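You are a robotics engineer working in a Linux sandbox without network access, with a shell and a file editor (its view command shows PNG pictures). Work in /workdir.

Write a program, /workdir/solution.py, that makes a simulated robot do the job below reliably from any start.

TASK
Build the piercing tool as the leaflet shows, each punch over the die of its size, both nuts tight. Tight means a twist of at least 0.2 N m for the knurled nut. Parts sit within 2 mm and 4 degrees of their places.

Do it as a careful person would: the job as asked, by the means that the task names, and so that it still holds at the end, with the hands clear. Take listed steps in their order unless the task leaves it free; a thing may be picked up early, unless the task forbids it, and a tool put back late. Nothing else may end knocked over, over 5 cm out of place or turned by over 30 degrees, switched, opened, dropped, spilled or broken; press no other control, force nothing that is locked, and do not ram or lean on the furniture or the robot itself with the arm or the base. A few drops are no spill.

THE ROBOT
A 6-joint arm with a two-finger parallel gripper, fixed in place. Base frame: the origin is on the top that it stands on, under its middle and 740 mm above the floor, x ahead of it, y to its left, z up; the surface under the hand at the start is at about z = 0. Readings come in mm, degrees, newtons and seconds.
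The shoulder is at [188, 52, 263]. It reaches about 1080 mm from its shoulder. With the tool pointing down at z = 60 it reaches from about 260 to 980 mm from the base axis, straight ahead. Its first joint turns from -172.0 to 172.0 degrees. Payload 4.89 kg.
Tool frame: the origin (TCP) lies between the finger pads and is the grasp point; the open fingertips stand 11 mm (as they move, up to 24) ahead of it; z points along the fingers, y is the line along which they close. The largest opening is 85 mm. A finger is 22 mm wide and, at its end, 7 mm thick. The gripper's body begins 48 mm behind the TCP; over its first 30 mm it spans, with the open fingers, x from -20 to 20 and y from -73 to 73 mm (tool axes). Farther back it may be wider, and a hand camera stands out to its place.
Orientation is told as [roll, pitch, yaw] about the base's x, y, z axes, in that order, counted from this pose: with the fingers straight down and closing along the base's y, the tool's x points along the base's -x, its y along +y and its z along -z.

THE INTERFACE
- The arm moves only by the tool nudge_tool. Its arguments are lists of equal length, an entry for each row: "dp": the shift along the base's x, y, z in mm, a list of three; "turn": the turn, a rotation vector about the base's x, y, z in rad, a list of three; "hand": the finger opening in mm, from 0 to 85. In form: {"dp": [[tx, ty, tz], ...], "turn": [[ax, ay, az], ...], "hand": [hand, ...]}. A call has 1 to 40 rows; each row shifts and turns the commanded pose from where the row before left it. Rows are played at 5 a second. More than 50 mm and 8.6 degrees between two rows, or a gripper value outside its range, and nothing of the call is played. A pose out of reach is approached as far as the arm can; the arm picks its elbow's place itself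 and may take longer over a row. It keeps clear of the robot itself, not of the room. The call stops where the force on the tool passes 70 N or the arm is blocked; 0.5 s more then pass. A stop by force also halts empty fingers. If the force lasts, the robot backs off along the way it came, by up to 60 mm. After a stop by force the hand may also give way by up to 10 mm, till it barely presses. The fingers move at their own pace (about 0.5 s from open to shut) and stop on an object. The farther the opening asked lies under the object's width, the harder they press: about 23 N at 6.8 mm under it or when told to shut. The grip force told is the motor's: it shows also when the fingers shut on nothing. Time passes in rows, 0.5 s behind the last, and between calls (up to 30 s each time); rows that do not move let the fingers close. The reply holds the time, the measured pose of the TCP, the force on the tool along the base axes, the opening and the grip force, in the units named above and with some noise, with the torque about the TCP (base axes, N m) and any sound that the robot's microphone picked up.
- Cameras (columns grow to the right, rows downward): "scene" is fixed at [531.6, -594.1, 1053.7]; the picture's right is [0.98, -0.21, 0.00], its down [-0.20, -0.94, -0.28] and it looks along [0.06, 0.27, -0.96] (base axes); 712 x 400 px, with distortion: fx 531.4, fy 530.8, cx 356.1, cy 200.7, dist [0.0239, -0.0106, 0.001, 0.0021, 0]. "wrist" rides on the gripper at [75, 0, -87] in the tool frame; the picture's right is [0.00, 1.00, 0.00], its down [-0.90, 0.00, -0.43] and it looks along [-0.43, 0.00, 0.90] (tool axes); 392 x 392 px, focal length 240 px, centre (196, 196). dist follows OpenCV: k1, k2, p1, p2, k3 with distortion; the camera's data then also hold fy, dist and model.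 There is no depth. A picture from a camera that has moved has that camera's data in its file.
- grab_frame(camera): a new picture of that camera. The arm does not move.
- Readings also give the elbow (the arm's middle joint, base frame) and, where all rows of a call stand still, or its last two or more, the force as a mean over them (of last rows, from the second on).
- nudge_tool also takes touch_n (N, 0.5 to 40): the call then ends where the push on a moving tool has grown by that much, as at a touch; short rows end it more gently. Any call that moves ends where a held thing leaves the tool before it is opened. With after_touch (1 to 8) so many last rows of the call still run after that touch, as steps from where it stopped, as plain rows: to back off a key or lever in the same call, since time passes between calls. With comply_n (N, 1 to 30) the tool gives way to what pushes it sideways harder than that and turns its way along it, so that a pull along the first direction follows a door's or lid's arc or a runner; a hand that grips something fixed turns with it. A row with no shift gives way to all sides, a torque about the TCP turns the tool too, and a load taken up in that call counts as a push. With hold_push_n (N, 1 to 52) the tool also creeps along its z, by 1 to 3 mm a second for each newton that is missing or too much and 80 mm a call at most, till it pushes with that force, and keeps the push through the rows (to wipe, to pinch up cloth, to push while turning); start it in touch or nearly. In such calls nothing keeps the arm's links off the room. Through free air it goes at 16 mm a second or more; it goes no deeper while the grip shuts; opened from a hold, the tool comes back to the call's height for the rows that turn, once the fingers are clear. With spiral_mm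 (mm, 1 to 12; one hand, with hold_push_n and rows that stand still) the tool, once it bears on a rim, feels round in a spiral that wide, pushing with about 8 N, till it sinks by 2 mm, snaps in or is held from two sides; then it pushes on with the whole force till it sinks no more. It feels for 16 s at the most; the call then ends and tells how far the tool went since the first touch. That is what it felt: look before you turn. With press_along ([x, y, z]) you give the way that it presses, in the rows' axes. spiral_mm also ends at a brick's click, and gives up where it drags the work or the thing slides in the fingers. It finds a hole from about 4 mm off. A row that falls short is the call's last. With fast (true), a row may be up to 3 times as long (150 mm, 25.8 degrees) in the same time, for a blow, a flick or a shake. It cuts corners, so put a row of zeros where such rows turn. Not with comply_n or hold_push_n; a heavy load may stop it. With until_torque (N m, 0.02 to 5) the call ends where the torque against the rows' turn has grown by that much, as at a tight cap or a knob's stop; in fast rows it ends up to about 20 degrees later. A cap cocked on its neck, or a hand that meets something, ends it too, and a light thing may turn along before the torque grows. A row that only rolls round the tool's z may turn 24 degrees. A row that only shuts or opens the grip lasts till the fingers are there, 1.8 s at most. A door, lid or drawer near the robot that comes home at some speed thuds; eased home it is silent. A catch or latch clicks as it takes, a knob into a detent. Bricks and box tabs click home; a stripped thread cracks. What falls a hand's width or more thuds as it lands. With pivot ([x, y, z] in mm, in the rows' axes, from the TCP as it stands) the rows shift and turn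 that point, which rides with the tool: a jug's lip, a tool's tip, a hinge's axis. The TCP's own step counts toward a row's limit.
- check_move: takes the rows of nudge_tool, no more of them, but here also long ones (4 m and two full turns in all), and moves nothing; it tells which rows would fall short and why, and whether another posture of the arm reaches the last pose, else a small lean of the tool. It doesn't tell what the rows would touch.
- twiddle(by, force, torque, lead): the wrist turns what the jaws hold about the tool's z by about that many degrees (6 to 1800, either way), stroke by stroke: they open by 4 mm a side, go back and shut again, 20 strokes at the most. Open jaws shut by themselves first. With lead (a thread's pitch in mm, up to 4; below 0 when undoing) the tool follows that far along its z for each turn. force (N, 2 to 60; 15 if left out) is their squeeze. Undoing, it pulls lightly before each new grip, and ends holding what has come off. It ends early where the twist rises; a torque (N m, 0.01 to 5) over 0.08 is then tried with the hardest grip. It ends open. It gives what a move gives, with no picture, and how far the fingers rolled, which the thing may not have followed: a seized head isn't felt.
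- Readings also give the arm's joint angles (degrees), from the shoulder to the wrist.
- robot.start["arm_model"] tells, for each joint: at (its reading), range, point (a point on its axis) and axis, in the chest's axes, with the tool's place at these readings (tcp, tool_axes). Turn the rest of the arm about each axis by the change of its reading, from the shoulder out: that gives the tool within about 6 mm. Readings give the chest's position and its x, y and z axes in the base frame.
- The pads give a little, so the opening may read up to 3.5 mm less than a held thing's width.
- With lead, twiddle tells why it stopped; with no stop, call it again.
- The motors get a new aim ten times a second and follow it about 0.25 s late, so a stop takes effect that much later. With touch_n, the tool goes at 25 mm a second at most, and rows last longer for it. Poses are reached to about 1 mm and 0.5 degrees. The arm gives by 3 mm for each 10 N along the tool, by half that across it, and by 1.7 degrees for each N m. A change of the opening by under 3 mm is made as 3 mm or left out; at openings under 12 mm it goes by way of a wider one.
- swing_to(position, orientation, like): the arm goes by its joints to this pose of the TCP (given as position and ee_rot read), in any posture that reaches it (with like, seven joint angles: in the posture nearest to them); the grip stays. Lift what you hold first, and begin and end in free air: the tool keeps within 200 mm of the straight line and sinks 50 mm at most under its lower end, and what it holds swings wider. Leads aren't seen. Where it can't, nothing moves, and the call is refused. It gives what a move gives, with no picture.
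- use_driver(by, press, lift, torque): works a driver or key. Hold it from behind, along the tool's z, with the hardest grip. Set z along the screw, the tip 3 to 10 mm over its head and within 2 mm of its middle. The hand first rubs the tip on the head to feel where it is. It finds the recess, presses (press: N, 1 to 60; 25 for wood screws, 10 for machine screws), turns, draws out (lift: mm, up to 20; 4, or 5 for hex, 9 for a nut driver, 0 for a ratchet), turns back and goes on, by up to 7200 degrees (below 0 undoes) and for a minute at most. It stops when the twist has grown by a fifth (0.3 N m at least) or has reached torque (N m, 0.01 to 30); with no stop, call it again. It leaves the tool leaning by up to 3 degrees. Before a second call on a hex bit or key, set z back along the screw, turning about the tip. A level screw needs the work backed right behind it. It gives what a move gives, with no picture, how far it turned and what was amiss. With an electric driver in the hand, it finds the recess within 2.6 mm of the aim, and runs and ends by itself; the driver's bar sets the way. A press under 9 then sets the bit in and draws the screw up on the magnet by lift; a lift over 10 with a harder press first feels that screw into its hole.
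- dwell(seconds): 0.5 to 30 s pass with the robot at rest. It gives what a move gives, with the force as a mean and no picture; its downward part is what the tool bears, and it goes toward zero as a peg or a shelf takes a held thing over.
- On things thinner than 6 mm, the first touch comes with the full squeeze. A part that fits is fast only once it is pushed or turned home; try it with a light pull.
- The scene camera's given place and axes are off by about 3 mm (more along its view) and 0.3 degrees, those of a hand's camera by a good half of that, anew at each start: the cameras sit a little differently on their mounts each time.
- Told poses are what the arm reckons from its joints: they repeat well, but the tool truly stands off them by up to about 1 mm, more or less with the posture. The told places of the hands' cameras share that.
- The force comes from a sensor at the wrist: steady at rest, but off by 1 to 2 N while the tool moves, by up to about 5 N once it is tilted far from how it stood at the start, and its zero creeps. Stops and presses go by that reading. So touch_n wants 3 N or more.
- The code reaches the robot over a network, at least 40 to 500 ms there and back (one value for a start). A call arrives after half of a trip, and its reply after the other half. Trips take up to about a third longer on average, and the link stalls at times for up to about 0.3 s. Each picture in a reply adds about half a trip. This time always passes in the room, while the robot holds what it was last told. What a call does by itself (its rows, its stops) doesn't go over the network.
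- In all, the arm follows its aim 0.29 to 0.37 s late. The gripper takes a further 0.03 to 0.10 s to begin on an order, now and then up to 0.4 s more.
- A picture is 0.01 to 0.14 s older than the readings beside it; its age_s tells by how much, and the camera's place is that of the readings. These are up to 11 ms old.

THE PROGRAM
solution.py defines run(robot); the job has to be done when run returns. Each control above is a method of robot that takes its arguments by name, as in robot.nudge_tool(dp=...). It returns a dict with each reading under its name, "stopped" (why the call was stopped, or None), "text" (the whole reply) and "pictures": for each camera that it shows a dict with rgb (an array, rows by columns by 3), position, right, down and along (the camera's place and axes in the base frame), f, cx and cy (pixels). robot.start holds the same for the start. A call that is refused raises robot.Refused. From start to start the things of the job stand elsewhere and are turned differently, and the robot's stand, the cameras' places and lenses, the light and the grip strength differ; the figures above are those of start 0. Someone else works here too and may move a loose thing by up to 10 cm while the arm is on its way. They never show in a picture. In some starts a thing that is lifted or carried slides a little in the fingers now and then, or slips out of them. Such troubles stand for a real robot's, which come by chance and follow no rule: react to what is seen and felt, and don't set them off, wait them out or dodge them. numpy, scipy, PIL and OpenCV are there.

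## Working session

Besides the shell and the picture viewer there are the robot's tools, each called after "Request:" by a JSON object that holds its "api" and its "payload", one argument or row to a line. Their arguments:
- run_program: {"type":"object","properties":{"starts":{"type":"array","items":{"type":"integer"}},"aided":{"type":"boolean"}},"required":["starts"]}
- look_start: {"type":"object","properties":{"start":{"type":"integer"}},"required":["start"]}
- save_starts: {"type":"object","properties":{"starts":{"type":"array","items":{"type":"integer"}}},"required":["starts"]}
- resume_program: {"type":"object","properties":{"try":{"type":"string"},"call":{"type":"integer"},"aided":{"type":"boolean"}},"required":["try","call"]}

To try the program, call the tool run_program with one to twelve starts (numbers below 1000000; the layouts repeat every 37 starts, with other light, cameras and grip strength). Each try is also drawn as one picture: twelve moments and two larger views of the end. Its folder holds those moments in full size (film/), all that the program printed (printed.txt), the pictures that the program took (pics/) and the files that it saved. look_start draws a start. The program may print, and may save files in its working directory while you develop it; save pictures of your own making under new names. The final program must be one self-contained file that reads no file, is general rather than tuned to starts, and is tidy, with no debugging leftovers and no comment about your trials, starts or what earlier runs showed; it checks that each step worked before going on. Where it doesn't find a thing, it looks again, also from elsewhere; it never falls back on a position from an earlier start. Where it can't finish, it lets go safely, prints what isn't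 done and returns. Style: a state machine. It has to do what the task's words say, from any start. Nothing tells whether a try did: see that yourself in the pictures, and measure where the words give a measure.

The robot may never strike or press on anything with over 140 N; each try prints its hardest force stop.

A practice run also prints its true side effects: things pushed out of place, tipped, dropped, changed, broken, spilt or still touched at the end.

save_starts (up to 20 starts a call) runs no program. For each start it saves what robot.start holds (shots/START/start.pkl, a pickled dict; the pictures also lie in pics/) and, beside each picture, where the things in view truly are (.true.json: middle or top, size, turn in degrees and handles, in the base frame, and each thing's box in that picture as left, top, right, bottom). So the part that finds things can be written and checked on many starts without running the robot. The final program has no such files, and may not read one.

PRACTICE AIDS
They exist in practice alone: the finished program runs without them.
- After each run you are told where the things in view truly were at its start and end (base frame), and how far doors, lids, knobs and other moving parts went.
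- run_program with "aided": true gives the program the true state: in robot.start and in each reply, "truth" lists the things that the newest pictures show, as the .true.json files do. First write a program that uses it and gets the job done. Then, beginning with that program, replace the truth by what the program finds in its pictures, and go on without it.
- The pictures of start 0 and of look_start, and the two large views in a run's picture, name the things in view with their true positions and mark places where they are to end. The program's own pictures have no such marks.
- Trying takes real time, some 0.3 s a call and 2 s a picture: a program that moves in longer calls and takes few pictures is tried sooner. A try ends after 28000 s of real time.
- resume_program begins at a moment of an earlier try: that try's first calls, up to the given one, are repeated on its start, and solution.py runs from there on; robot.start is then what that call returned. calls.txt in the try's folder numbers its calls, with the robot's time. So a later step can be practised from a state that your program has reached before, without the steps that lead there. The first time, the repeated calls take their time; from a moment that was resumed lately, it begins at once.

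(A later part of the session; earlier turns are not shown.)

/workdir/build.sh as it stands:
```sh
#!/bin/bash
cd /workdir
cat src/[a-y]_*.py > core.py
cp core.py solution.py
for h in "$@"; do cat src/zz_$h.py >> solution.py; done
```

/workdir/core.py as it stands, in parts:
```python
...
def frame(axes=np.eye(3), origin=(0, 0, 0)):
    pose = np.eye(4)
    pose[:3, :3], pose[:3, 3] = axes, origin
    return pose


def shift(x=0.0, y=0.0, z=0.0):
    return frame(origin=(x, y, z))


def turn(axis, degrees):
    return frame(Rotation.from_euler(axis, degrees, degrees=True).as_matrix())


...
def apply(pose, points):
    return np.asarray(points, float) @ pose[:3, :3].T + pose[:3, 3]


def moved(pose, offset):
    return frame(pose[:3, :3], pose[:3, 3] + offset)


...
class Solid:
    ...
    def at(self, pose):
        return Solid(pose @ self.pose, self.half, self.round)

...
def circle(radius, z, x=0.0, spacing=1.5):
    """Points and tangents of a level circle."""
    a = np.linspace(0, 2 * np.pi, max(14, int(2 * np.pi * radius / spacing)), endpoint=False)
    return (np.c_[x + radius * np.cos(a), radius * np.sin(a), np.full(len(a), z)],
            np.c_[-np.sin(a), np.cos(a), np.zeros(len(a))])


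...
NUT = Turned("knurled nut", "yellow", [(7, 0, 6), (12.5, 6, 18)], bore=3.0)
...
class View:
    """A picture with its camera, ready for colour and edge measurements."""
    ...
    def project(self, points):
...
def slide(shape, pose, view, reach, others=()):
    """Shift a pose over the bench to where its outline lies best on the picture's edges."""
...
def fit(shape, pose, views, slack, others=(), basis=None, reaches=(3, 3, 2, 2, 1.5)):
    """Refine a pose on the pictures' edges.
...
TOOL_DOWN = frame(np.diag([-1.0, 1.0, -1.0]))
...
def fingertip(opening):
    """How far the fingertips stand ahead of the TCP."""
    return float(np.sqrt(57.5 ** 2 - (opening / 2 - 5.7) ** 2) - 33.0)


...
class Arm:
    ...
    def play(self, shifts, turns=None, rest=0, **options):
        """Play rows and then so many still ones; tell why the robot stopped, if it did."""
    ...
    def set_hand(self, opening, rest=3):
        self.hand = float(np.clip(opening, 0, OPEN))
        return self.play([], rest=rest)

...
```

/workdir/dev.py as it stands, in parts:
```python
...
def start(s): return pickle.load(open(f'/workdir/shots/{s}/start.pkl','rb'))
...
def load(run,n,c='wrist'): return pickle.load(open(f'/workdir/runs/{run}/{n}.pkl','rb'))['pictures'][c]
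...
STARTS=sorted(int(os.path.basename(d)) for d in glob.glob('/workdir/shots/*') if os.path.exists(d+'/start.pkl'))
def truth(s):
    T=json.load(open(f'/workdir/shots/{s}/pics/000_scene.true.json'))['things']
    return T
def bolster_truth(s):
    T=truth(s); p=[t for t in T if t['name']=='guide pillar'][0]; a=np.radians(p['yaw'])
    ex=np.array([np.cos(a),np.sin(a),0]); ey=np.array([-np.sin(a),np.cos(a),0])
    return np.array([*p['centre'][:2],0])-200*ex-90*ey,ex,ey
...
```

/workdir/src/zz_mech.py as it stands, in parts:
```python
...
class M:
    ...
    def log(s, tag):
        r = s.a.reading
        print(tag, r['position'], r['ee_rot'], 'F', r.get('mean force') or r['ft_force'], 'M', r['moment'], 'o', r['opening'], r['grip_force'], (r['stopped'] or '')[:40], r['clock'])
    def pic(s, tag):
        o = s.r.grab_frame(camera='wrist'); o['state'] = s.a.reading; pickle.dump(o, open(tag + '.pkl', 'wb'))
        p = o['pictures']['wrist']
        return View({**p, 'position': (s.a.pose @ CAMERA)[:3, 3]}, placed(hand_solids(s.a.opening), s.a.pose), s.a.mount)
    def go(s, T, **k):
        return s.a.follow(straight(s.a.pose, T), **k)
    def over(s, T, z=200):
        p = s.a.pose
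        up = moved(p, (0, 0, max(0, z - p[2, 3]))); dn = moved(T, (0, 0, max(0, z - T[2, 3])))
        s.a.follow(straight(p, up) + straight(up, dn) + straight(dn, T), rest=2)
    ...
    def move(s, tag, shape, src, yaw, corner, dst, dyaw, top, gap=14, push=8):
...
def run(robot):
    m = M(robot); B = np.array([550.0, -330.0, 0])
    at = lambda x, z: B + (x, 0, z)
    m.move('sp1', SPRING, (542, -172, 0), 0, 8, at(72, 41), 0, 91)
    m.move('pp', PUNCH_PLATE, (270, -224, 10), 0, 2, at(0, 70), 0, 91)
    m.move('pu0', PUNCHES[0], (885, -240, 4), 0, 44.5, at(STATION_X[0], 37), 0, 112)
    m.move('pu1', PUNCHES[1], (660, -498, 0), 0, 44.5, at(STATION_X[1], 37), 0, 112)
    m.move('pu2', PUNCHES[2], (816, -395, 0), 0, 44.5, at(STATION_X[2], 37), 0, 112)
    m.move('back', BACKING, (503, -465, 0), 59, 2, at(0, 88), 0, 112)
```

View /workdir/tmp/m1.png

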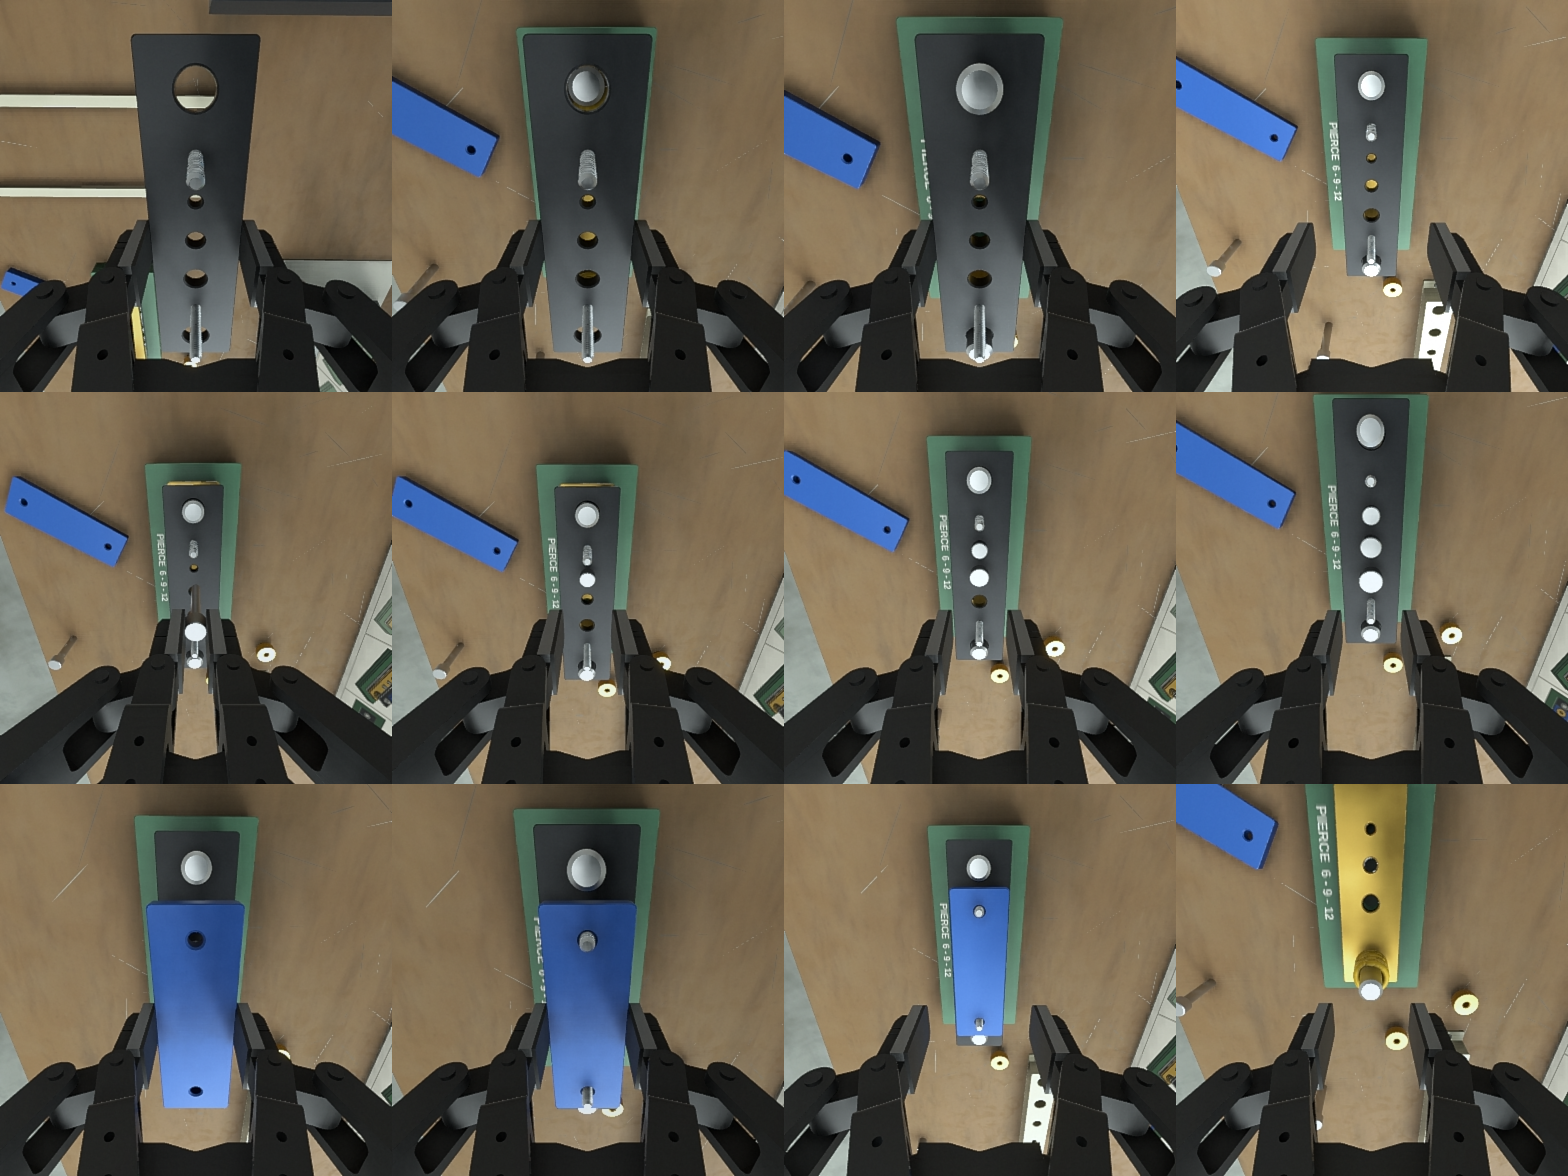

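```bash
cd /workdir && python3 - <<'E'
p='src/zz_mech.py'; s=open(p).read()
s=s[:s.index("    m.move('sp1'")]+'''    a = m.a
    def tr(tag):
        o = robot.grab_frame(camera='wrist')
        print(tag, [(t['name'][:7], t['centre'], t['yaw'], t['foot_top_z'], t['tilt']) for t in o.get('truth', []) if t['name'][:4] in ('knur', 'back', 'punc')])
    for k, (src, x) in enumerate((((677, -232, 0), -46), ((724, -301, 0), 46))):
        tip = fingertip(25); corner = 7
        tool = lambda p, h: shift(p[0], p[1], p[2] + h + tip) @ TOOL_DOWN
        a.hand = 39
        m.over(tool(src, 55)); v = m.pic(f'nut{k}_a')
        pose = fit(NUT, slide(NUT, shift(*src), v, 6)[1], [v], (3, 3, .05, .02, .02, .02))
        m.go(tool(pose[:3, 3], corner), rest=2); a.set_hand(17, 4); m.log('shut')
        m.over(tool(at(x, 116), corner)); m.pic(f'nut{k}_c')
        m.go(tool(at(x, 100), corner), rest=0, touch_n=5); m.log('down'); print('  foot', a.pose[2, 3] - corner - tip)
        m.pic(f'nut{k}_d'); tr('set')
        if k == 1:
            a.play([], rest=3, hold_push_n=6); m.log('push')
            a.play([[0, 0, 0]] * 8, [[0, 0, -0.3]] * 8, hold_push_n=6); m.log('turn'); tr('turned')
        for i in range(4):
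            a.reading = robot.twiddle(by=1800 if i else 720, lead=1.0, torque=0.3); m.log('twiddle')
            t = a.reading['text']; print(t[t.index('chest axes'):].split('\\n', 1)[1], {k: v for k, v in a.reading.items() if k not in ('text',)}.keys() if i + k == 0 else '')
            print('  foot', a.pose[2, 3] - corner - tip); tr('tw')
            if 'tight' in t or 'twist' in t and 'rose' in t: break
        a.hand = 45; a.play([], rest=2)
        m.go(moved(a.pose, (0, 0, 60)), rest=2); m.pic(f'nut{k}_e'); tr('end')
        m.go(moved(frame(TOOL_DOWN[:3, :3], a.pose[:3, 3]), (0, 0, 10)))
'''
open(p,'w').write(s)
E
./build.sh mech; tail -1 runs/010_start0/calls.txt
```

```text
230 357.6 s grab_frame
```

Request:
{"api": "resume_program", "payload": {
  "try": "010_start0",
  "call": 230,
  "aided": true
}}

```text
start 0: the program ran to its end; ended at 705 s after 47 calls; force stops 0; side effects: die nut on the floor; picture: runs/011_start0/film.png
truly, at the start (base frame, mm): guide pillar middle [750.0, -240.0, 48.0], turned 0.0 degrees; guide pillar middle [795.0, -240.0, 48.0], turned 0.0 degrees; small die bush middle [926.0, -433.0, 9.0], turned -23.0 degrees; medium die bush middle [771.0, -297.0, 9.0], turned -175.0 degrees; large die bush middle [906.0, -186.0, 9.0], turned -30.0 degrees; die plate middle [270.0, -298.0, 15.0], turned 0.0 degrees; stripper plate middle [272.0, -445.0, 15.0], turned 3.0 degrees; die spring middle [701.0, -448.0, 15.0], turned 85.0 degrees; die spring middle [606.0, -140.0, 15.0], turned -159.0 degrees; punch plate middle [270.0, -224.0, 29.0], turned 0.0 degrees; small punch middle [885.0, -240.0, 31.0], turned 0.0 degrees; medium punch middle [660.0, -498.0, 27.0], turned -105.0 degrees; large punch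 middle [816.0, -395.0, 27.0], turned -152.0 degrees; backing plate middle [503.0, -465.0, 5.0], turned -121.0 degrees; knurled nut middle [677.0, -232.0, 9.0], turned 14.0 degrees; knurled nut middle [724.0, -301.0, 9.0], turned -60.0 degrees
truly, at the end (base frame, mm): guide pillar middle [478.0, -329.0, 48.0], turned 1.0 degrees; guide pillar middle [622.0, -330.0, 48.0], turned 0.0 degrees; small die bush middle [926.0, -433.0, 9.0], turned -23.0 degrees; die plate middle [550.0, -330.0, 27.0], turned 0.0 degrees; stripper plate middle [550.0, -330.0, 36.0], turned 0.0 degrees; punch plate middle [550.0, -330.0, 90.0], turned -1.0 degrees; backing plate middle [550.0, -330.0, 97.0], turned 179.0 degrees; knurled nut middle [504.0, -329.0, 107.0], turned -73.0 degrees; tool bolster middle [550.0, -330.0, 11.0], turned 0.0 degrees; piercing tool leaflet middle [648.0, -10.0, 133.0], turned -1.0 degrees
 1.2, 6.2] M [0.06, -0.11, 0.02] o 24.8 22.3  588.6
turned [('punch p', [550.0, -330.0, 90.0], -1.0, [71.0, 109.0], 0), ('backing', [550.0, -330.0, 97.0], 179.0, [85.0, 110.0], 7), ('knurled', [504.0, -329.0, 107.0], -73.0, [98.0, 116.0], 0), ('knurled', [597.0, -330.0, 118.0], 162.0, [108.0, 128.0], 3)]
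twiddle [597.8, -328.2, 139.8] [-0.3, 0.2, -138.0] F [0.04, -0.17, -0.44] M [0.04, 0.01, 0.0] o 38.0 0.0  640.7
fingers rolled: 720.0
strokes: 5 
  foot 108.70350273440586
tw [('punch p', [550.0, -330.0, 90.0], -1.0, [71.0, 109.0], 0), ('backing', [550.0, -330.0, 97.0], 179.0, [85.0, 110.0], 7), ('knurled', [504.0, -329.0, 107.0], -73.0, [98.0, 116.0], 0), ('knurled', [594.0, -329.0, 117.0], 162.0, [106.0, 128.0], 7)]
twiddle [597.6, -327.1, 141.1] [0.2, 0.1, -17.6] F [0.03, 0.13, -0.15] M [-0.01, 0.01, 0.01] o 0.0 18.5 the grip shut on nothing 694.2
heard: thud, thud
fingers rolled: 600.0
strokes: 4
stopped: the grip shut on nothing 
  foot 110.00350273440584
tw [('punch p', [550.0, -330.0, 90.0], -1.0, [71.0, 109.0], 0), ('backing', [550.0, -330.0, 97.0], 179.0, [85.0, 110.0], 7), ('knurled', [504.0, -329.0, 107.0], -73.0, [98.0, 116.0], 0), ('knurled', [1344.0, -1701.0, -727.0], -109.0, [-743.0, -712.0], 90)]
twiddle [597.6, -327.1, 141.1] [0.2, 0.1, -17.6] F [-0.01, 0.13, -0.11] M [-0.02, 0.0, 0.01] o 0.0 18.6 the jaws are shut, and hold nothing 696.9
fingers rolled: 0.0
strokes: 0
stopped: the jaws are shut, and hold nothing 
  foot 110.00350273440584
tw [('punch p', [550.0, -330.0, 90.0], -1.0, [71.0, 109.0], 0), ('backing', [550.0, -330.0, 97.0], 179.0, [85.0, 110.0], 7), ('knurled', [504.0, -329.0, 107.0], -73.0, [98.0, 116.0], 0), ('knurled', [1344.0, -1701.0, -727.0], -109.0, [-743.0, -712.0], 90)]
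twiddle [597.6, -327.1, 141.1] [0.2, 0.1, -17.6] F [-0.05, 0.2, -0.17] M [-0.02, 0.0, 0.0] o 0.0 18.7 the jaws are shut, and hold nothing 699.6
fingers rolled: 0.0
strokes: 0
stopped: the jaws are shut, and hold nothing 
  foot 110.00350273440584
tw [('punch p', [550.0, -330.0, 90.0], -1.0, [71.0, 109.0], 0), ('backing', [550.0, -330.0, 97.0], 179.0, [85.0, 110.0], 7), ('knurled', [504.0, -329.0, 107.0], -73.0, [98.0, 116.0], 0), ('knurled', [1344.0, -1701.0, -727.0], -109.0, [-743.0, -712.0], 90)]
end [('punch p', [550.0, -330.0, 90.0], -1.0, [71.0, 109.0], 0), ('backing', [550.0, -330.0, 97.0], 179.0, [85.0, 110.0], 7), ('knurled', [504.0, -329.0, 107.0], -73.0, [98.0, 116.0], 0), ('knurled', [1344.0, -1701.0, -727.0], -109.0, [-743.0, -712.0], 90)]
```

```bash
cd /workdir && cut -c1-330 runs/011_start0/printed.txt | head -32; python3 - <<'E'
from dev import *
import glob
ims=[]
for n in ('nut0_c','nut0_d','nut0_e','nut1_c','nut1_d','nut1_e'):
    ims.append(load('011_start0',n)['rgb'][...,::-1])
cv2.imwrite('tmp/m1.png',np.vstack([np.hstack(ims[i:i+3]) for i in (0,3)]))
E
```

```text
shut [677.0, -233.3, 31.4] [-0.1, 0.4, 0.1] F [-0.3, -0.03, 0.46] M [0.02, -0.06, 0.0] o 24.5 22.5  364.8
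down [503.9, -329.9, 136.0] [0.1, 0.0, -0.2] F [0.3, 0.4, 0.6] M [-0.07, 0.02, 0.0] o 24.0 22.5 stopped in row 1: the force on the tool  370.2
  foot 104.90350273440585
set [('punch p', [550.0, -329.0, 90.0], 0.0, [71.0, 109.0], 0), ('backing', [551.0, -330.0, 94.0], 180.0, [89.0, 99.0], 0), ('knurled', [504.0, -329.0, 114.0], 14.0, [105.0, 123.0], 0), ('knurled', [724.0, -301.0, 9.0], -60.0, [0.0, 18.0], 0)]
twiddle [504.0, -329.6, 133.6] [0.7, 0.0, 179.9] F [-0.13, 0.35, -0.36] M [-0.07, -0.05, -0.01] o 37.5 0.1  413.5
fingers rolled: 720.0
strokes: 5 dict_keys(['stopped', 'clock', 'position', 'ee_rot', 'ft_force', 'mean force', 'moment', 'opening', 'grip_force', 'joint angles', 'elbow', 'chest position', 'chest axes', 'fingers rolled', 'strokes', 'truth', 'pictures'])
  foot 102.50350273440584
tw [('punch p', [550.0, -329.0, 90.0], 0.0, [71.0, 109.0], 0), ('backing', [551.0, -329.0, 94.0], 180.0, [89.0, 99.0], 0), ('knurled', [504.0, -329.0, 112.0], 15.0, [103.0, 121.0], 0), ('knurled', [724.0, -301.0, 9.0], -60.0, [0.0, 18.0], 0)]
twiddle [503.9, -329.5, 131.0] [-0.2, 0.0, 159.9] F [-0.33, 0.26, -0.48] M [-0.04, -0.02, 0.02] o 37.5 0.1  476.2
fingers rolled: 920.0
strokes: 6 
  foot 99.90350273440585
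tw [('punch p', [550.0, -329.0, 90.0], 0.0, [71.0, 109.0], 0), ('backing', [551.0, -329.0, 94.0], 180.0, [89.0, 99.0], 0), ('knurled', [504.0, -329.0, 109.0], 175.0, [100.0, 118.0], 0), ('knurled', [724.0, -301.0, 9.0], -60.0, [0.0, 18.0], 0)]
twiddle [503.4, -329.1, 128.1] [0.5, 0.0, 159.9] F [0.35, 0.12, -0.35] M [-0.03, 0.05, 0.01] o 37.5 0.0  539.0
fingers rolled: 900.0
strokes: 6 
  foot 97.00350273440584
tw [('punch p', [550.0, -329.0, 90.0], -1.0, [71.0, 109.0], 0), ('backing', [550.0, -330.0, 97.0], 180.0, [85.0, 109.0], 6), ('knurled', [504.0, -329.0, 107.0], -4.0, [98.0, 116.0], 0), ('knurled', [724.0, -301.0, 9.0], -60.0, [0.0, 18.0], 0)]
twiddle [503.4, -329.5, 127.8] [-0.2, -0.1, -90.7] F [0.34, -0.23, -0.29] M [0.01, 0.05, 0.01] o 37.5 0.1 the twist at the wrist rose to the torqu 564.4
fingers rolled: 56.0
strokes: 2
stopped: the twist at the wrist rose to the torque asked for 
  foot 96.70350273440584
tw [('punch p', [550.0, -329.0, 90.0], -1.0, [71.0, 109.0], 0), ('backing', [550.0, -330.0, 97.0], 179.0, [85.0, 110.0], 7), ('knurled', [504.0, -329.0, 107.0], -73.0, [98.0, 116.0], 0), ('knurled', [724.0, -301.0, 9.0], -60.0, [0.0, 18.0], 0)]
end [('punch p', [550.0, -329.0, 90.0], -1.0, [71.0, 109.0], 0), ('backing', [550.0, -330.0, 97.0], 179.0, [85.0, 110.0], 7), ('knurled', [504.0, -329.0, 107.0], -73.0, [98.0, 116.0], 0), ('knurled', [724.0, -301.0, 9.0], -60.0, [0.0, 18.0], 0)]
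shut [724.1, -302.5, 30.5] [-0.2, 0.2, 0.2] F [0.5, -0.39, 0.23] M [0.07, 0.09, 0.01] o 24.8 22.9  579.0
down [595.7, -330.0, 138.4] [0.2, 0.0, -0.3] F [0.2, 0.1, -0.5] M [-0.02, 0.04, 0.0] o 24.8 22.1 stopped in row 1: the force on the tool  583.9
  foot 107.30350273440585
set [('punch p', [550.0, -329.0, 90.0], -1.0, [71.0, 109.0], 0), ('backing', [550.0, -330.0, 97.0], 179.0, [85.0, 110.0], 7), ('knurled', [504.0, -329.0, 107.0], -73.0, [98.0, 116.0], 0), ('knurled', [596.0, -329.0, 118.0], -61.0, [108.0, 128.0], 4)]
push [596.0, -330.3, 138.2] [0.1, -0.2, -0.3] F [-1.55, 0.99, 5.33] M [0.05, -0.04, 0.01] o 24.8 22.3  586.0
turn [596.8, -330.2, 138.7] [0.4, 0.0, -137.3] F [0.2, 1.2, 6.2] M [0.06, -0.11, 0.02] o 24.8 22.3  588.6
```

View /workdir/tmp/m1.png

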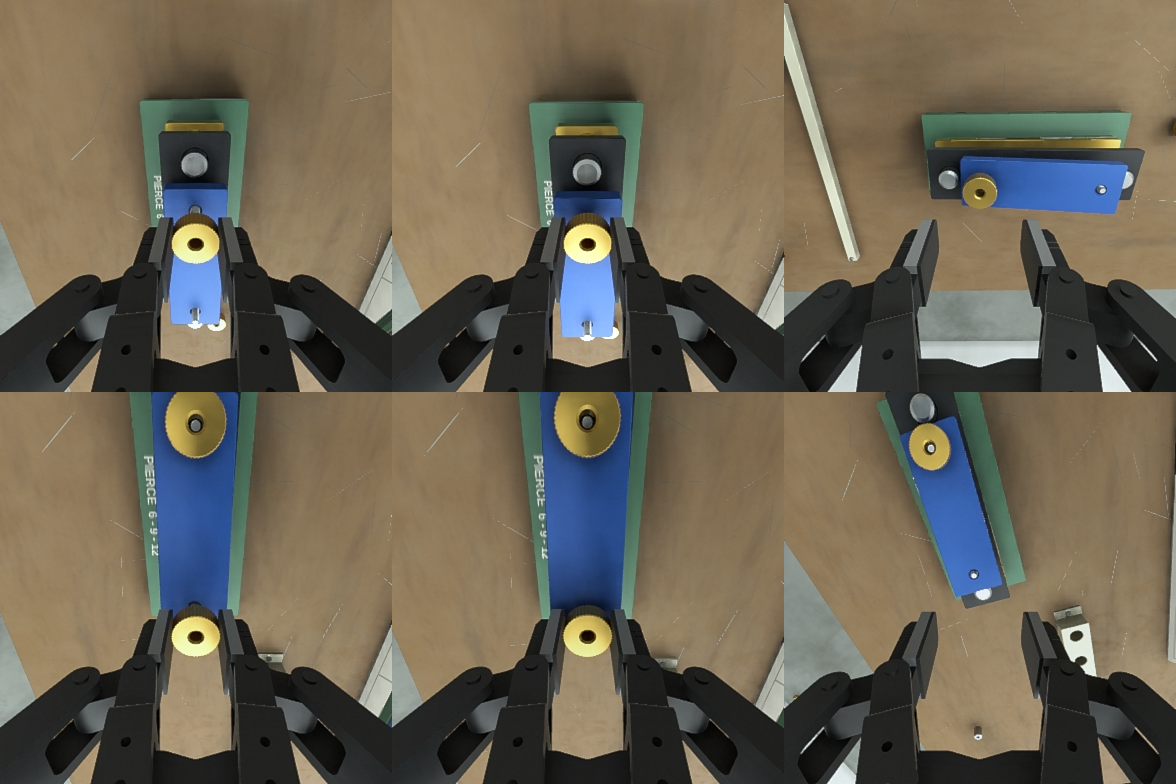

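```bash
cd /workdir
python3 - <<'E'
from dev import *
import collections
np.set_printoptions(precision=0,suppress=True,linewidth=200)
P=collections.defaultdict(list)
for s in STARTS:
    if s>50 or (s>36 and s!=50): continue
    o,ex,ey=bolster_truth(s); st=start(s)
    loc=lambda p: np.array([(np.array(p)-o)@ex,(np.array(p)-o)@ey,p[2]])
    print(s,'tcp',np.array(st['position']),np.array(st['ee_rot']),'in bolster frame',loc(st['position']),'base',loc([60,0,0])[:2],'q',np.array(st['joint angles']))
    for t in truth(s): P[t['name']].append(loc(t['centre']))
for k,v in P.items(): v=np.array(v); print(k,v.min(0),v.max(0))
E
```

```text
0 tcp [ 372. -415.  301.] [-0.  0.  0.] in bolster frame [-178.  -85.  301.] base [-490.  330.] q [-68.   5.   0. 106. 112.  90. -68.]
1 tcp [617. 208. 353.] [0. 0. 0.] in bolster frame [ 67. 438. 353.] base [-490.  230.] q [  8.  13.   0.  89. 102.  90.   7.]
2 tcp [ 308. -480.  286.] [0. 0. 0.] in bolster frame [ 70.  22. 286.] base [550. 270.] q [-77.   9.   0. 105. 113.  90. -77.]
3 tcp [424. -78. 327.] [0. 0. 0.] in bolster frame [472. -94. 327.] base [550. 270.] q [-33. -18.   0. 122. 104.  90. -33.]
4 tcp [ 476. -146.  345.] [0. 0. 0.] in bolster frame [ 26. 184. 345.] base [-390.  330.] q [-37.  -8.   0. 112. 104.  90. -37.]
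5 tcp [761. 119. 156.] [0. 0. 0.] in bolster frame [211. 449. 156.] base [-490.  330.] q [ -1.  38.   0.  83. 121.  90.  -1.]
6 tcp [ 523. -280.  309.] [0. 0. 0.] in bolster frame [-27.  50. 309.] base [-490.  330.] q [-46.   7.   0. 102. 110.  90. -46.]
7 tcp [457. 105. 310.] [0. 0. 0.] in bolster frame [-43. 385. 310.] base [-440.  280.] q [ -4. -11.   0. 120. 109.  90.  -4.]
8 tcp [ 474. -240.  241.] [0. 0. 0.] in bolster frame [-76.  90. 241.] base [-490.  330.] q [-46.   3.   0. 118. 121.  90. -46.]
9 tcp [ 429. -118.  323.] [-0.  0.  0.] in bolster frame [-121.  212.  323.] base [-490.  330.] q [-38. -16.   0. 122. 106.  90. -38.]
10 tcp [ 203. -534.  329.] [0. 0. 0.] in bolster frame [-347. -204.  329.] base [-490.  330.] q [-89.   8.   0.  98. 107.  90. -89.]
11 tcp [ 464. -435.  296.] [ 0. -0.  0.] in bolster frame [ -86. -105.  296.] base [-490.  330.] q [-60.  15.   0.  95. 110.  90. -60.]
12 tcp [ 409. -261.  328.] [0. 0. 0.] in bolster frame [289. -79. 328.] base [550. 270.] q [-55.  -8.   0. 115. 107.  90. -55.]
14 tcp [554. 127. 322.] [ 0.  0. -0.] in bolster frame [  4. 407. 322.] base [-490.  280.] q [ -1.   3.   0. 106. 108.  90.  -1.]
15 tcp [ 324. -318.  333.] [-0.  0.  0.] in bolster frame [-226.   12.  333.] base [-490.  330.] q [-69. -12.   0. 117. 105.  90. -69.]
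16 tcp [ 534. -157.  279.] [ 0. -0. -0.] in bolster frame [-16. 173. 279.] base [-490.  330.] q [-34.   4.   0. 112. 115.  90. -34.]
17 tcp [ 533. -214.  290.] [0. 0. 0.] in bolster frame [-17. 116. 290.] base [-490.  330.] q [-39.   6.   0. 108. 113.  90. -39.]
18 tcp [ 263. -385.  289.] [-0.  0.  0.] in bolster frame [-187.  -55.  289.] base [-390.  330.] q [-80.  -6.   0. 119. 113.  90. -80.]
19 tcp [ 240. -366.  344.] [0. 0. 0.] in bolster frame [-310.  -36.  344.] base [-490.  330.] q [-83. -13.   0. 117. 104.  90. -83.]
20 tcp [622. 108. 345.] [0. 0. 0.] in bolster frame [ 72. 438. 345.] base [-490.  330.] q [ -3.  10.   0.  94. 104.  90.  -3.]
21 tcp [ 536. -169.  326.] [0. 0. 0.] in bolster frame [-14. 161. 326.] base [-490.  330.] q [-35.   2.   0. 106. 108.  90. -35.]
22 tcp [606.  65. 348.] [0. 0. 0.] in bolster frame [ 56. 345. 348.] base [-490.  280.] q [ -7.   7.   0.  97. 104.  90.  -7.]
23 tcp [ 488. -382.  262.] [0. 0. 0.] in bolster frame [-62. -52. 262.] base [-490.  330.] q [-55.  14.   0. 102. 116.  90. -55.]
24 tcp [ 571. -129.  318.] [-0.  0.  0.] in bolster frame [ 21. 101. 318.] base [-490.  230.] q [-29.   5.   0. 104. 109.  90. -29.]
25 tcp [504.  36. 308.] [0. 0. 0.] in bolster frame [-46. 366. 308.] base [-490.  330.] q [-13.  -6.   0. 116. 110.  90. -13.]
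26 tcp [760.  95. 155.] [ 0.  0. -0.] in bolster frame [210. 425. 155.] base [-490.  330.] q [ -3.  38.   0.  84. 121.  90.  -3.]
27 tcp [455. -54. 275.] [0. 0. 0.] in bolster frame [-95. 276. 275.] base [-490.  330.] q [-27. -11.   0. 126. 114.  90. -28.]
28 tcp [761. 152. 156.] [ 0. -0.  0.] in bolster frame [211. 482. 156.] base [-490.  330.] q [  2.  39.   0.  81. 120.  90.   1.]
29 tcp [ 276. -553.  328.] [0. 0. 0.] in bolster frame [-274. -223.  328.] base [-490.  330.] q [-82.  14.   0.  92. 106.  90. -82.]
30 tcp [ 177. -533.  346.] [0. 0. 0.] in bolster frame [ 17. 153. 346.] base [550. 270.] q [-92.   7.   0.  98. 104.  90. -92.]
31 tcp [ 210. -530.  332.] [0. 0. 0.] in bolster frame [-340. -250.  332.] base [-490.  280.] q [-88.   8.   0.  98. 106.  90. -88.]
32 tcp [ 346. -294.  340.] [0. 0. 0.] in bolster frame [256. -16. 340.] base [550. 270.] q [-65. -12.   0. 117. 104.  90. -65.]
33 tcp [ 172. -554.  324.] [0. 0. 0.] in bolster frame [-378. -224.  324.] base [-490.  330.] q [-92.  10.   0.  97. 107.  90. -92.]
34 tcp [ 306. -470.  320.] [0. 0. 0.] in bolster frame [-244. -140.  320.] base [-490.  330.] q [-77.   6.   0. 103. 108.  90. -77.]
35 tcp [  52. -533.  345.] [0. 0. 0.] in bolster frame [ 17. 278. 345.] base [550. 270.] q [-106.    5.    0.  100.  105.   90. -105.]
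36 tcp [-66. 563. 245.] [0. 0. 0.] in bolster frame [ 199. -214.  245.] base [508. 273.] q [ 89.  16.   0. 102. 118.  90.  89.]
50 tcp [ 438. -245.  280.] [0. 0. 0.] in bolster frame [ 66.  93. 280.] base [507. 188.] q [-50.  -3.   0. 118. 115.  90. -50.]
guide pillar [200.  90.  48.] [245.  91.  48.]
small die bush [-141. -190.    9.] [476. 208.   9.]
medium die bush [-107. -185.    9.] [512. 224.   9.]
large die bush [-160. -198.    9.] [446. 194.   9.]
die plate [-283.   -8.   15.] [-277.   57.   15.]
stripper plate [-284. -122.   15.] [-277. -113.   15.]
die spring [-149. -183.   15.] [491. 276.  15.]
punch plate [-334.   96.   19.] [ -7. 202.  29.]
small punch [334.  90.  31.] [335.  91.  31.]
medium punch [  48. -183.   27.] [494. 190.  27.]
large punch [  -6. -171.   27.] [458. 255.  27.]
backing plate [-325. -189.    5.] [ 44. 125.  15.]
knurled nut [   4. -203.    9.] [499. 259.   9.]
```

```bash
cd /workdir && python3 - <<'E'
from dev import *
ims=[]
for s in (2,5,14,20,26,28,32,36,50):
    im=cv2.resize(start(s)['pictures']['scene']['rgb'][...,::-1],(560,315),interpolation=cv2.INTER_AREA); cv2.putText(im,str(s),(5,20),0,0.7,(0,0,255),2); ims.append(im)
cv2.imwrite('tmp/m1.png',np.vstack([np.hstack(ims[i:i+3]) for i in (0,3,6)]))
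E
```

```text
(no output)
```

View /workdir/tmp/m1.png

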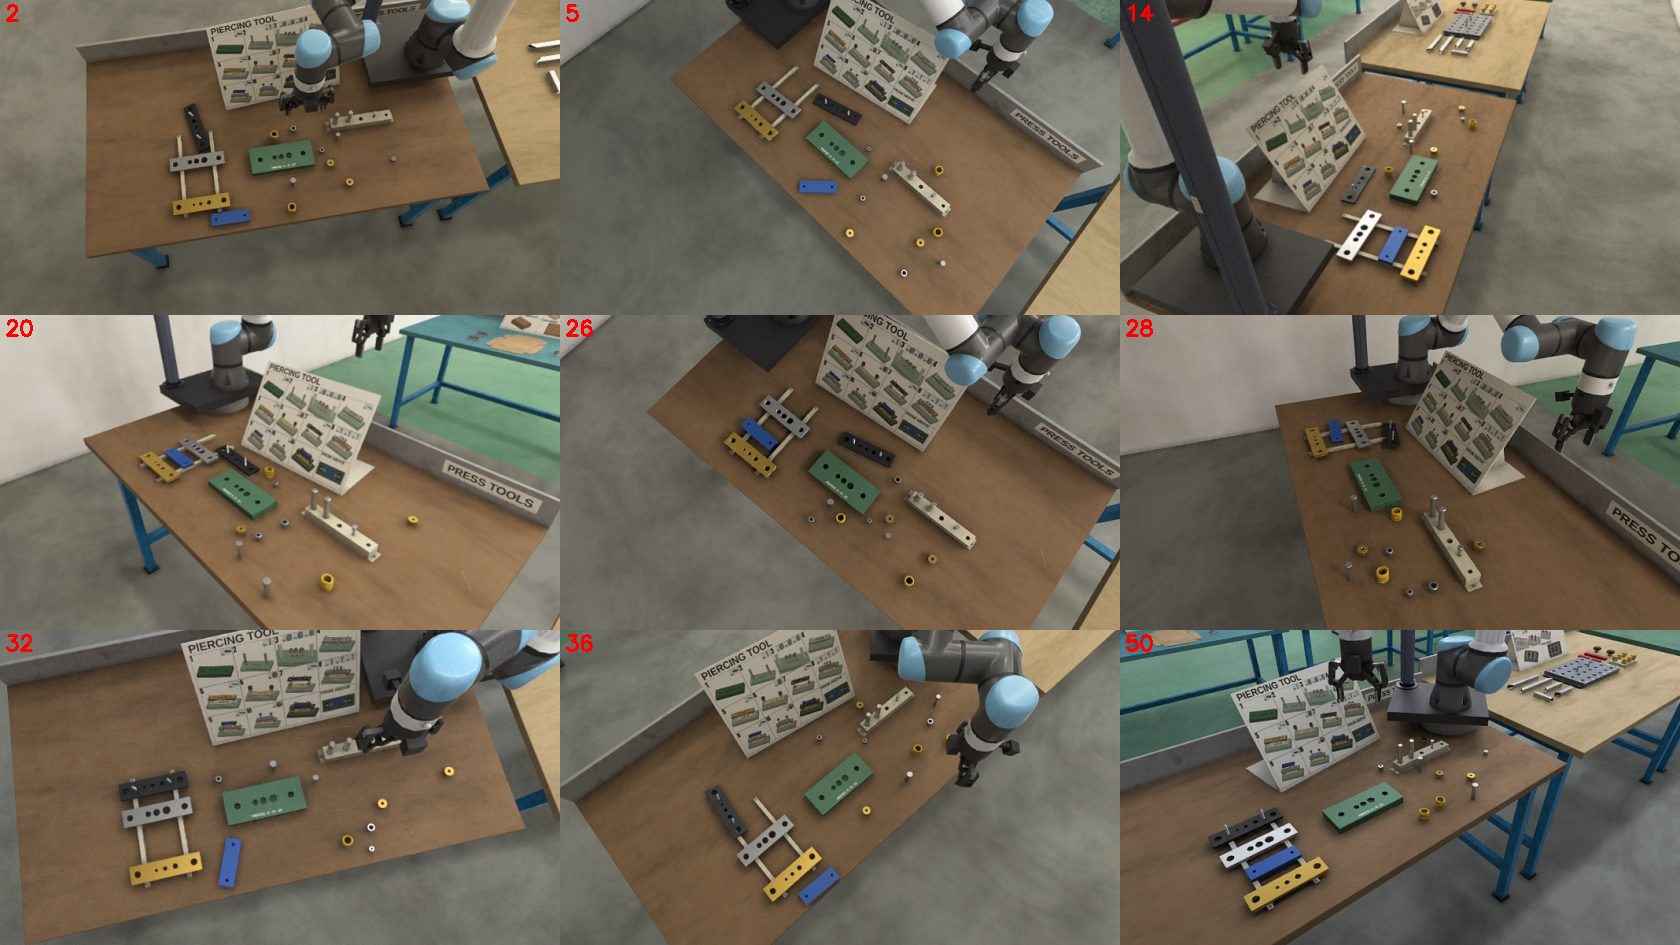

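```bash
cd /workdir && python3 - <<'E'
from dev import *
import glob
seen=set()
for f in sorted(glob.glob('runs/0*/*.pkl')):
    d=pickle.load(open(f,'rb'))
    for t in d.get('truth',[]) or []:
        if t['name'] not in seen and ('leaf' in t['name'] or 'bolster' in t['name'] or 'rail' in t['name'] or 'hold' in t['name']): seen.add(t['name']); print(f,t)
n=0
for s in STARTS:
    for c in ('scene','wrist'):
        for t in json.load(open(f'shots/{s}/pics/000_{c}.true.json'))['things']:
            if 'leaf' in t['name']:
                o,ex,ey=bolster_truth(s); p=np.array(t['centre'])-o
                print(s,c,round(p@ex),round(p@ey),t['size'],t['yaw'],t['tilt'],t['foot_top_z'])
E
ls runs/004_start0 | head -40
```

```text
runs/004_start0/base0.pkl {'name': 'tool bolster', 'centre': [550.0, -330.0, 11.0], 'size': [210.0, 90.0, 22.0], 'yaw': 0.0, 'tilt': 0, 'foot_top_z': [0.0, 22.0]}
runs/004_start0/base0.pkl {'name': 'piercing tool leaflet', 'centre': [648.0, -10.0, 133.0], 'size': [420.0, 193.0, 265.0], 'yaw': -1.0, 'tilt': 0, 'foot_top_z': [0.0, 265.0]}
base0.pkl
base1.pkl
base2.pkl
calls.txt
film
film.png
holder.pkl
leaf0.pkl
leaf1.pkl
leaf2.pkl
leaf3.pkl
leaf4.pkl
leaf5.pkl
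nuts.pkl
pics
printed.txt
rack.pkl
rack2.pkl
scene1.pkl
solution.py
spring.pkl
```

```bash
cd /workdir && ./build.sh && python3 - <<'E'
from dev import *
from core import *
v=View(load('004_start0','scene1','scene'))
ims=[]
V=[v]+[View(load('004_start0',n)) for n in ('leaf0','leaf1','spring','rack')]
P=shift(648,-10,0)@turn('z',-1)
for v in V:
    im=cv2.resize(v.rgb[...,::-1].astype(np.uint8),None,fx=1.3,fy=1.3)
    for y,z,c in((-96.5,0,(0,0,255)),(96.5,0,(255,0,0)),(96.5,265,(0,255,0)),(66,265,(0,255,255))):
        uv=(v.project(apply(P,np.linspace((-210,y,z),(210,y,z),15)))+.5)*1.3
        for u in uv: cv2.circle(im,tuple(np.round(u).astype(int).tolist()),2,c,-1)
    ims.append(im[:509])
cv2.imwrite('tmp/m1.png',np.vstack([np.hstack([ims[0],np.zeros((509,1527-509-ims[0].shape[1],3),np.uint8),ims[4]]),np.hstack([ims[1],ims[2],ims[3]])]))
E
```

```text
Traceback (most recent call last):
  File "<stdin>", line 13, in <module>
ValueError: all the input array dimensions except for the concatenation axis must match exactly, but along dimension 1, the array at index 0 has size 1528 and the array at index 1 has size 1530
```

View /workdir/tmp/m1.png

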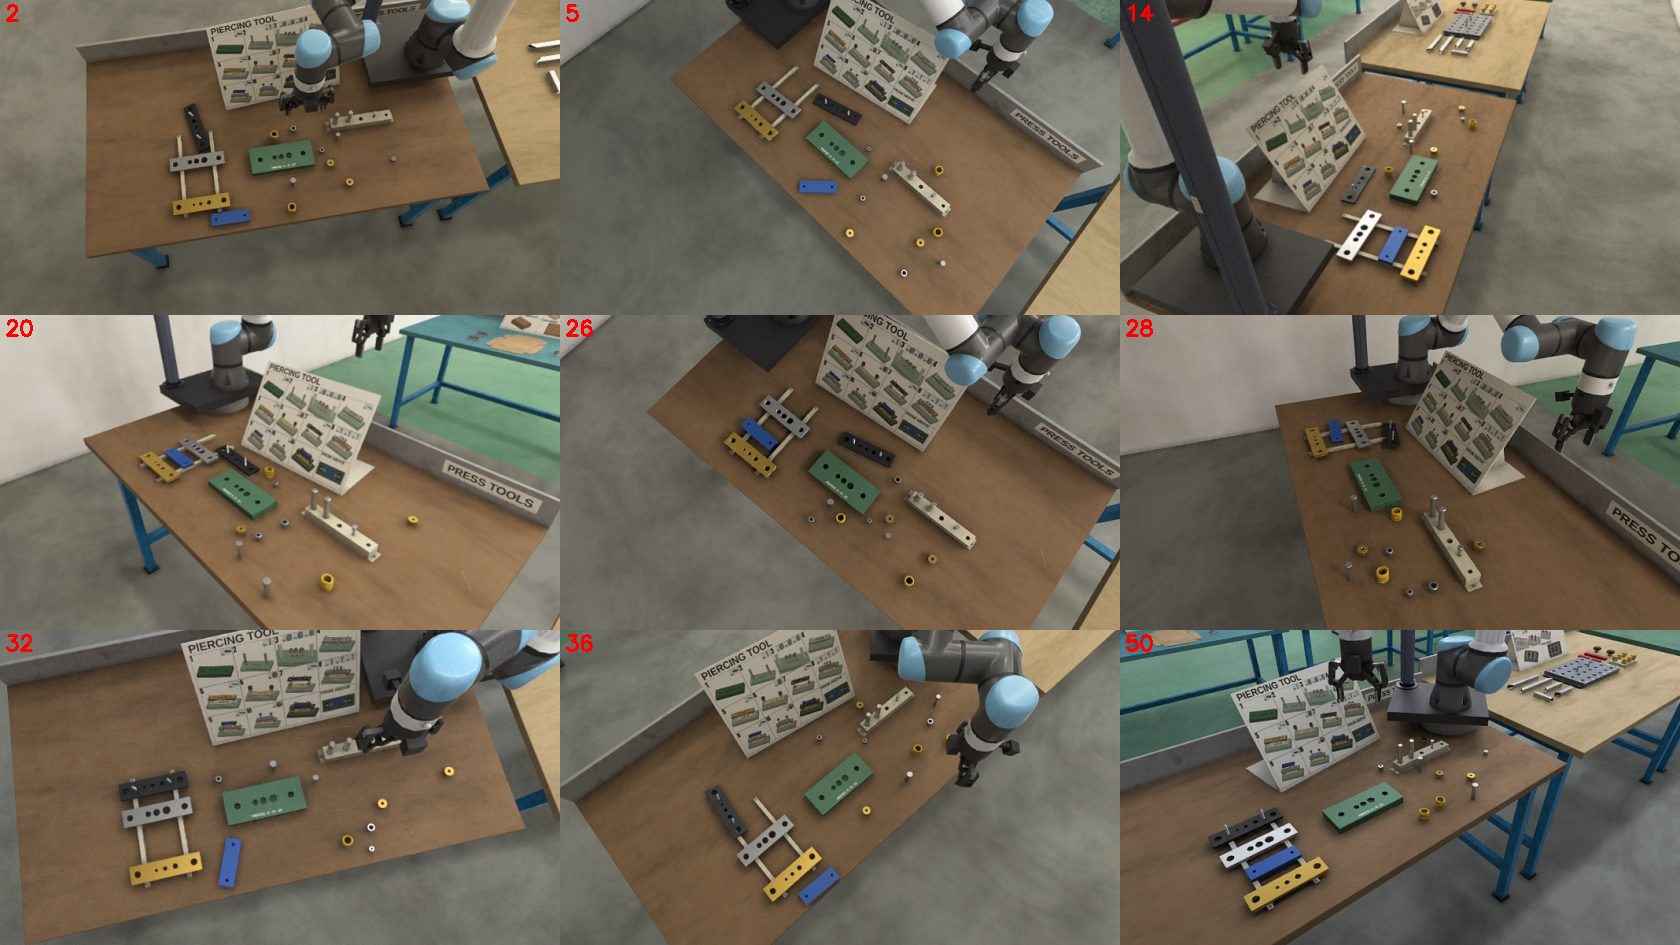

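```bash
cd /workdir && cat >> dev.py <<'E'
def sheet(ims,cols=4,name='tmp/m1.png',h=None):
    if h: ims=[cv2.resize(i,(int(i.shape[1]*h/i.shape[0]),h),interpolation=cv2.INTER_AREA) for i in ims]
    H=max(i.shape[0] for i in ims); W=max(i.shape[1] for i in ims); rows=(len(ims)+cols-1)//cols
    out=np.zeros((rows*H,cols*W,3),np.uint8)
    for k,i in enumerate(ims): out[k//cols*H:k//cols*H+i.shape[0],k%cols*W:k%cols*W+i.shape[1]]=i
    cv2.imwrite(name,out)
E
rm tmp/m1.png; python3 - <<'E'
from dev import *
from core import *
v=View(load('004_start0','scene1','scene'))
ims=[]
V=[v]+[View(load('004_start0',n)) for n in ('leaf0','spring','rack')]
P=shift(648,-10,0)@turn('z',-1)
for v in V:
    im=cv2.resize(v.rgb[...,::-1].astype(np.uint8),None,fx=1.2,fy=1.2)
    for y,z,c in((-96.5,0,(0,0,255)),(96.5,0,(255,0,0)),(96.5,265,(0,255,0)),(66,265,(0,255,255))):
        uv=(v.project(apply(P,np.linspace((-210,y,z),(210,y,z),15)))+.5)*1.2
        for u in np.clip(uv,-1e4,1e4): cv2.circle(im,tuple(np.round(u).astype(int).tolist()),2,c,-1)
    ims.append(im[:470,150:620] if v is V[0] else im)
sheet(ims,4)
E
```

```text
(no output)
```

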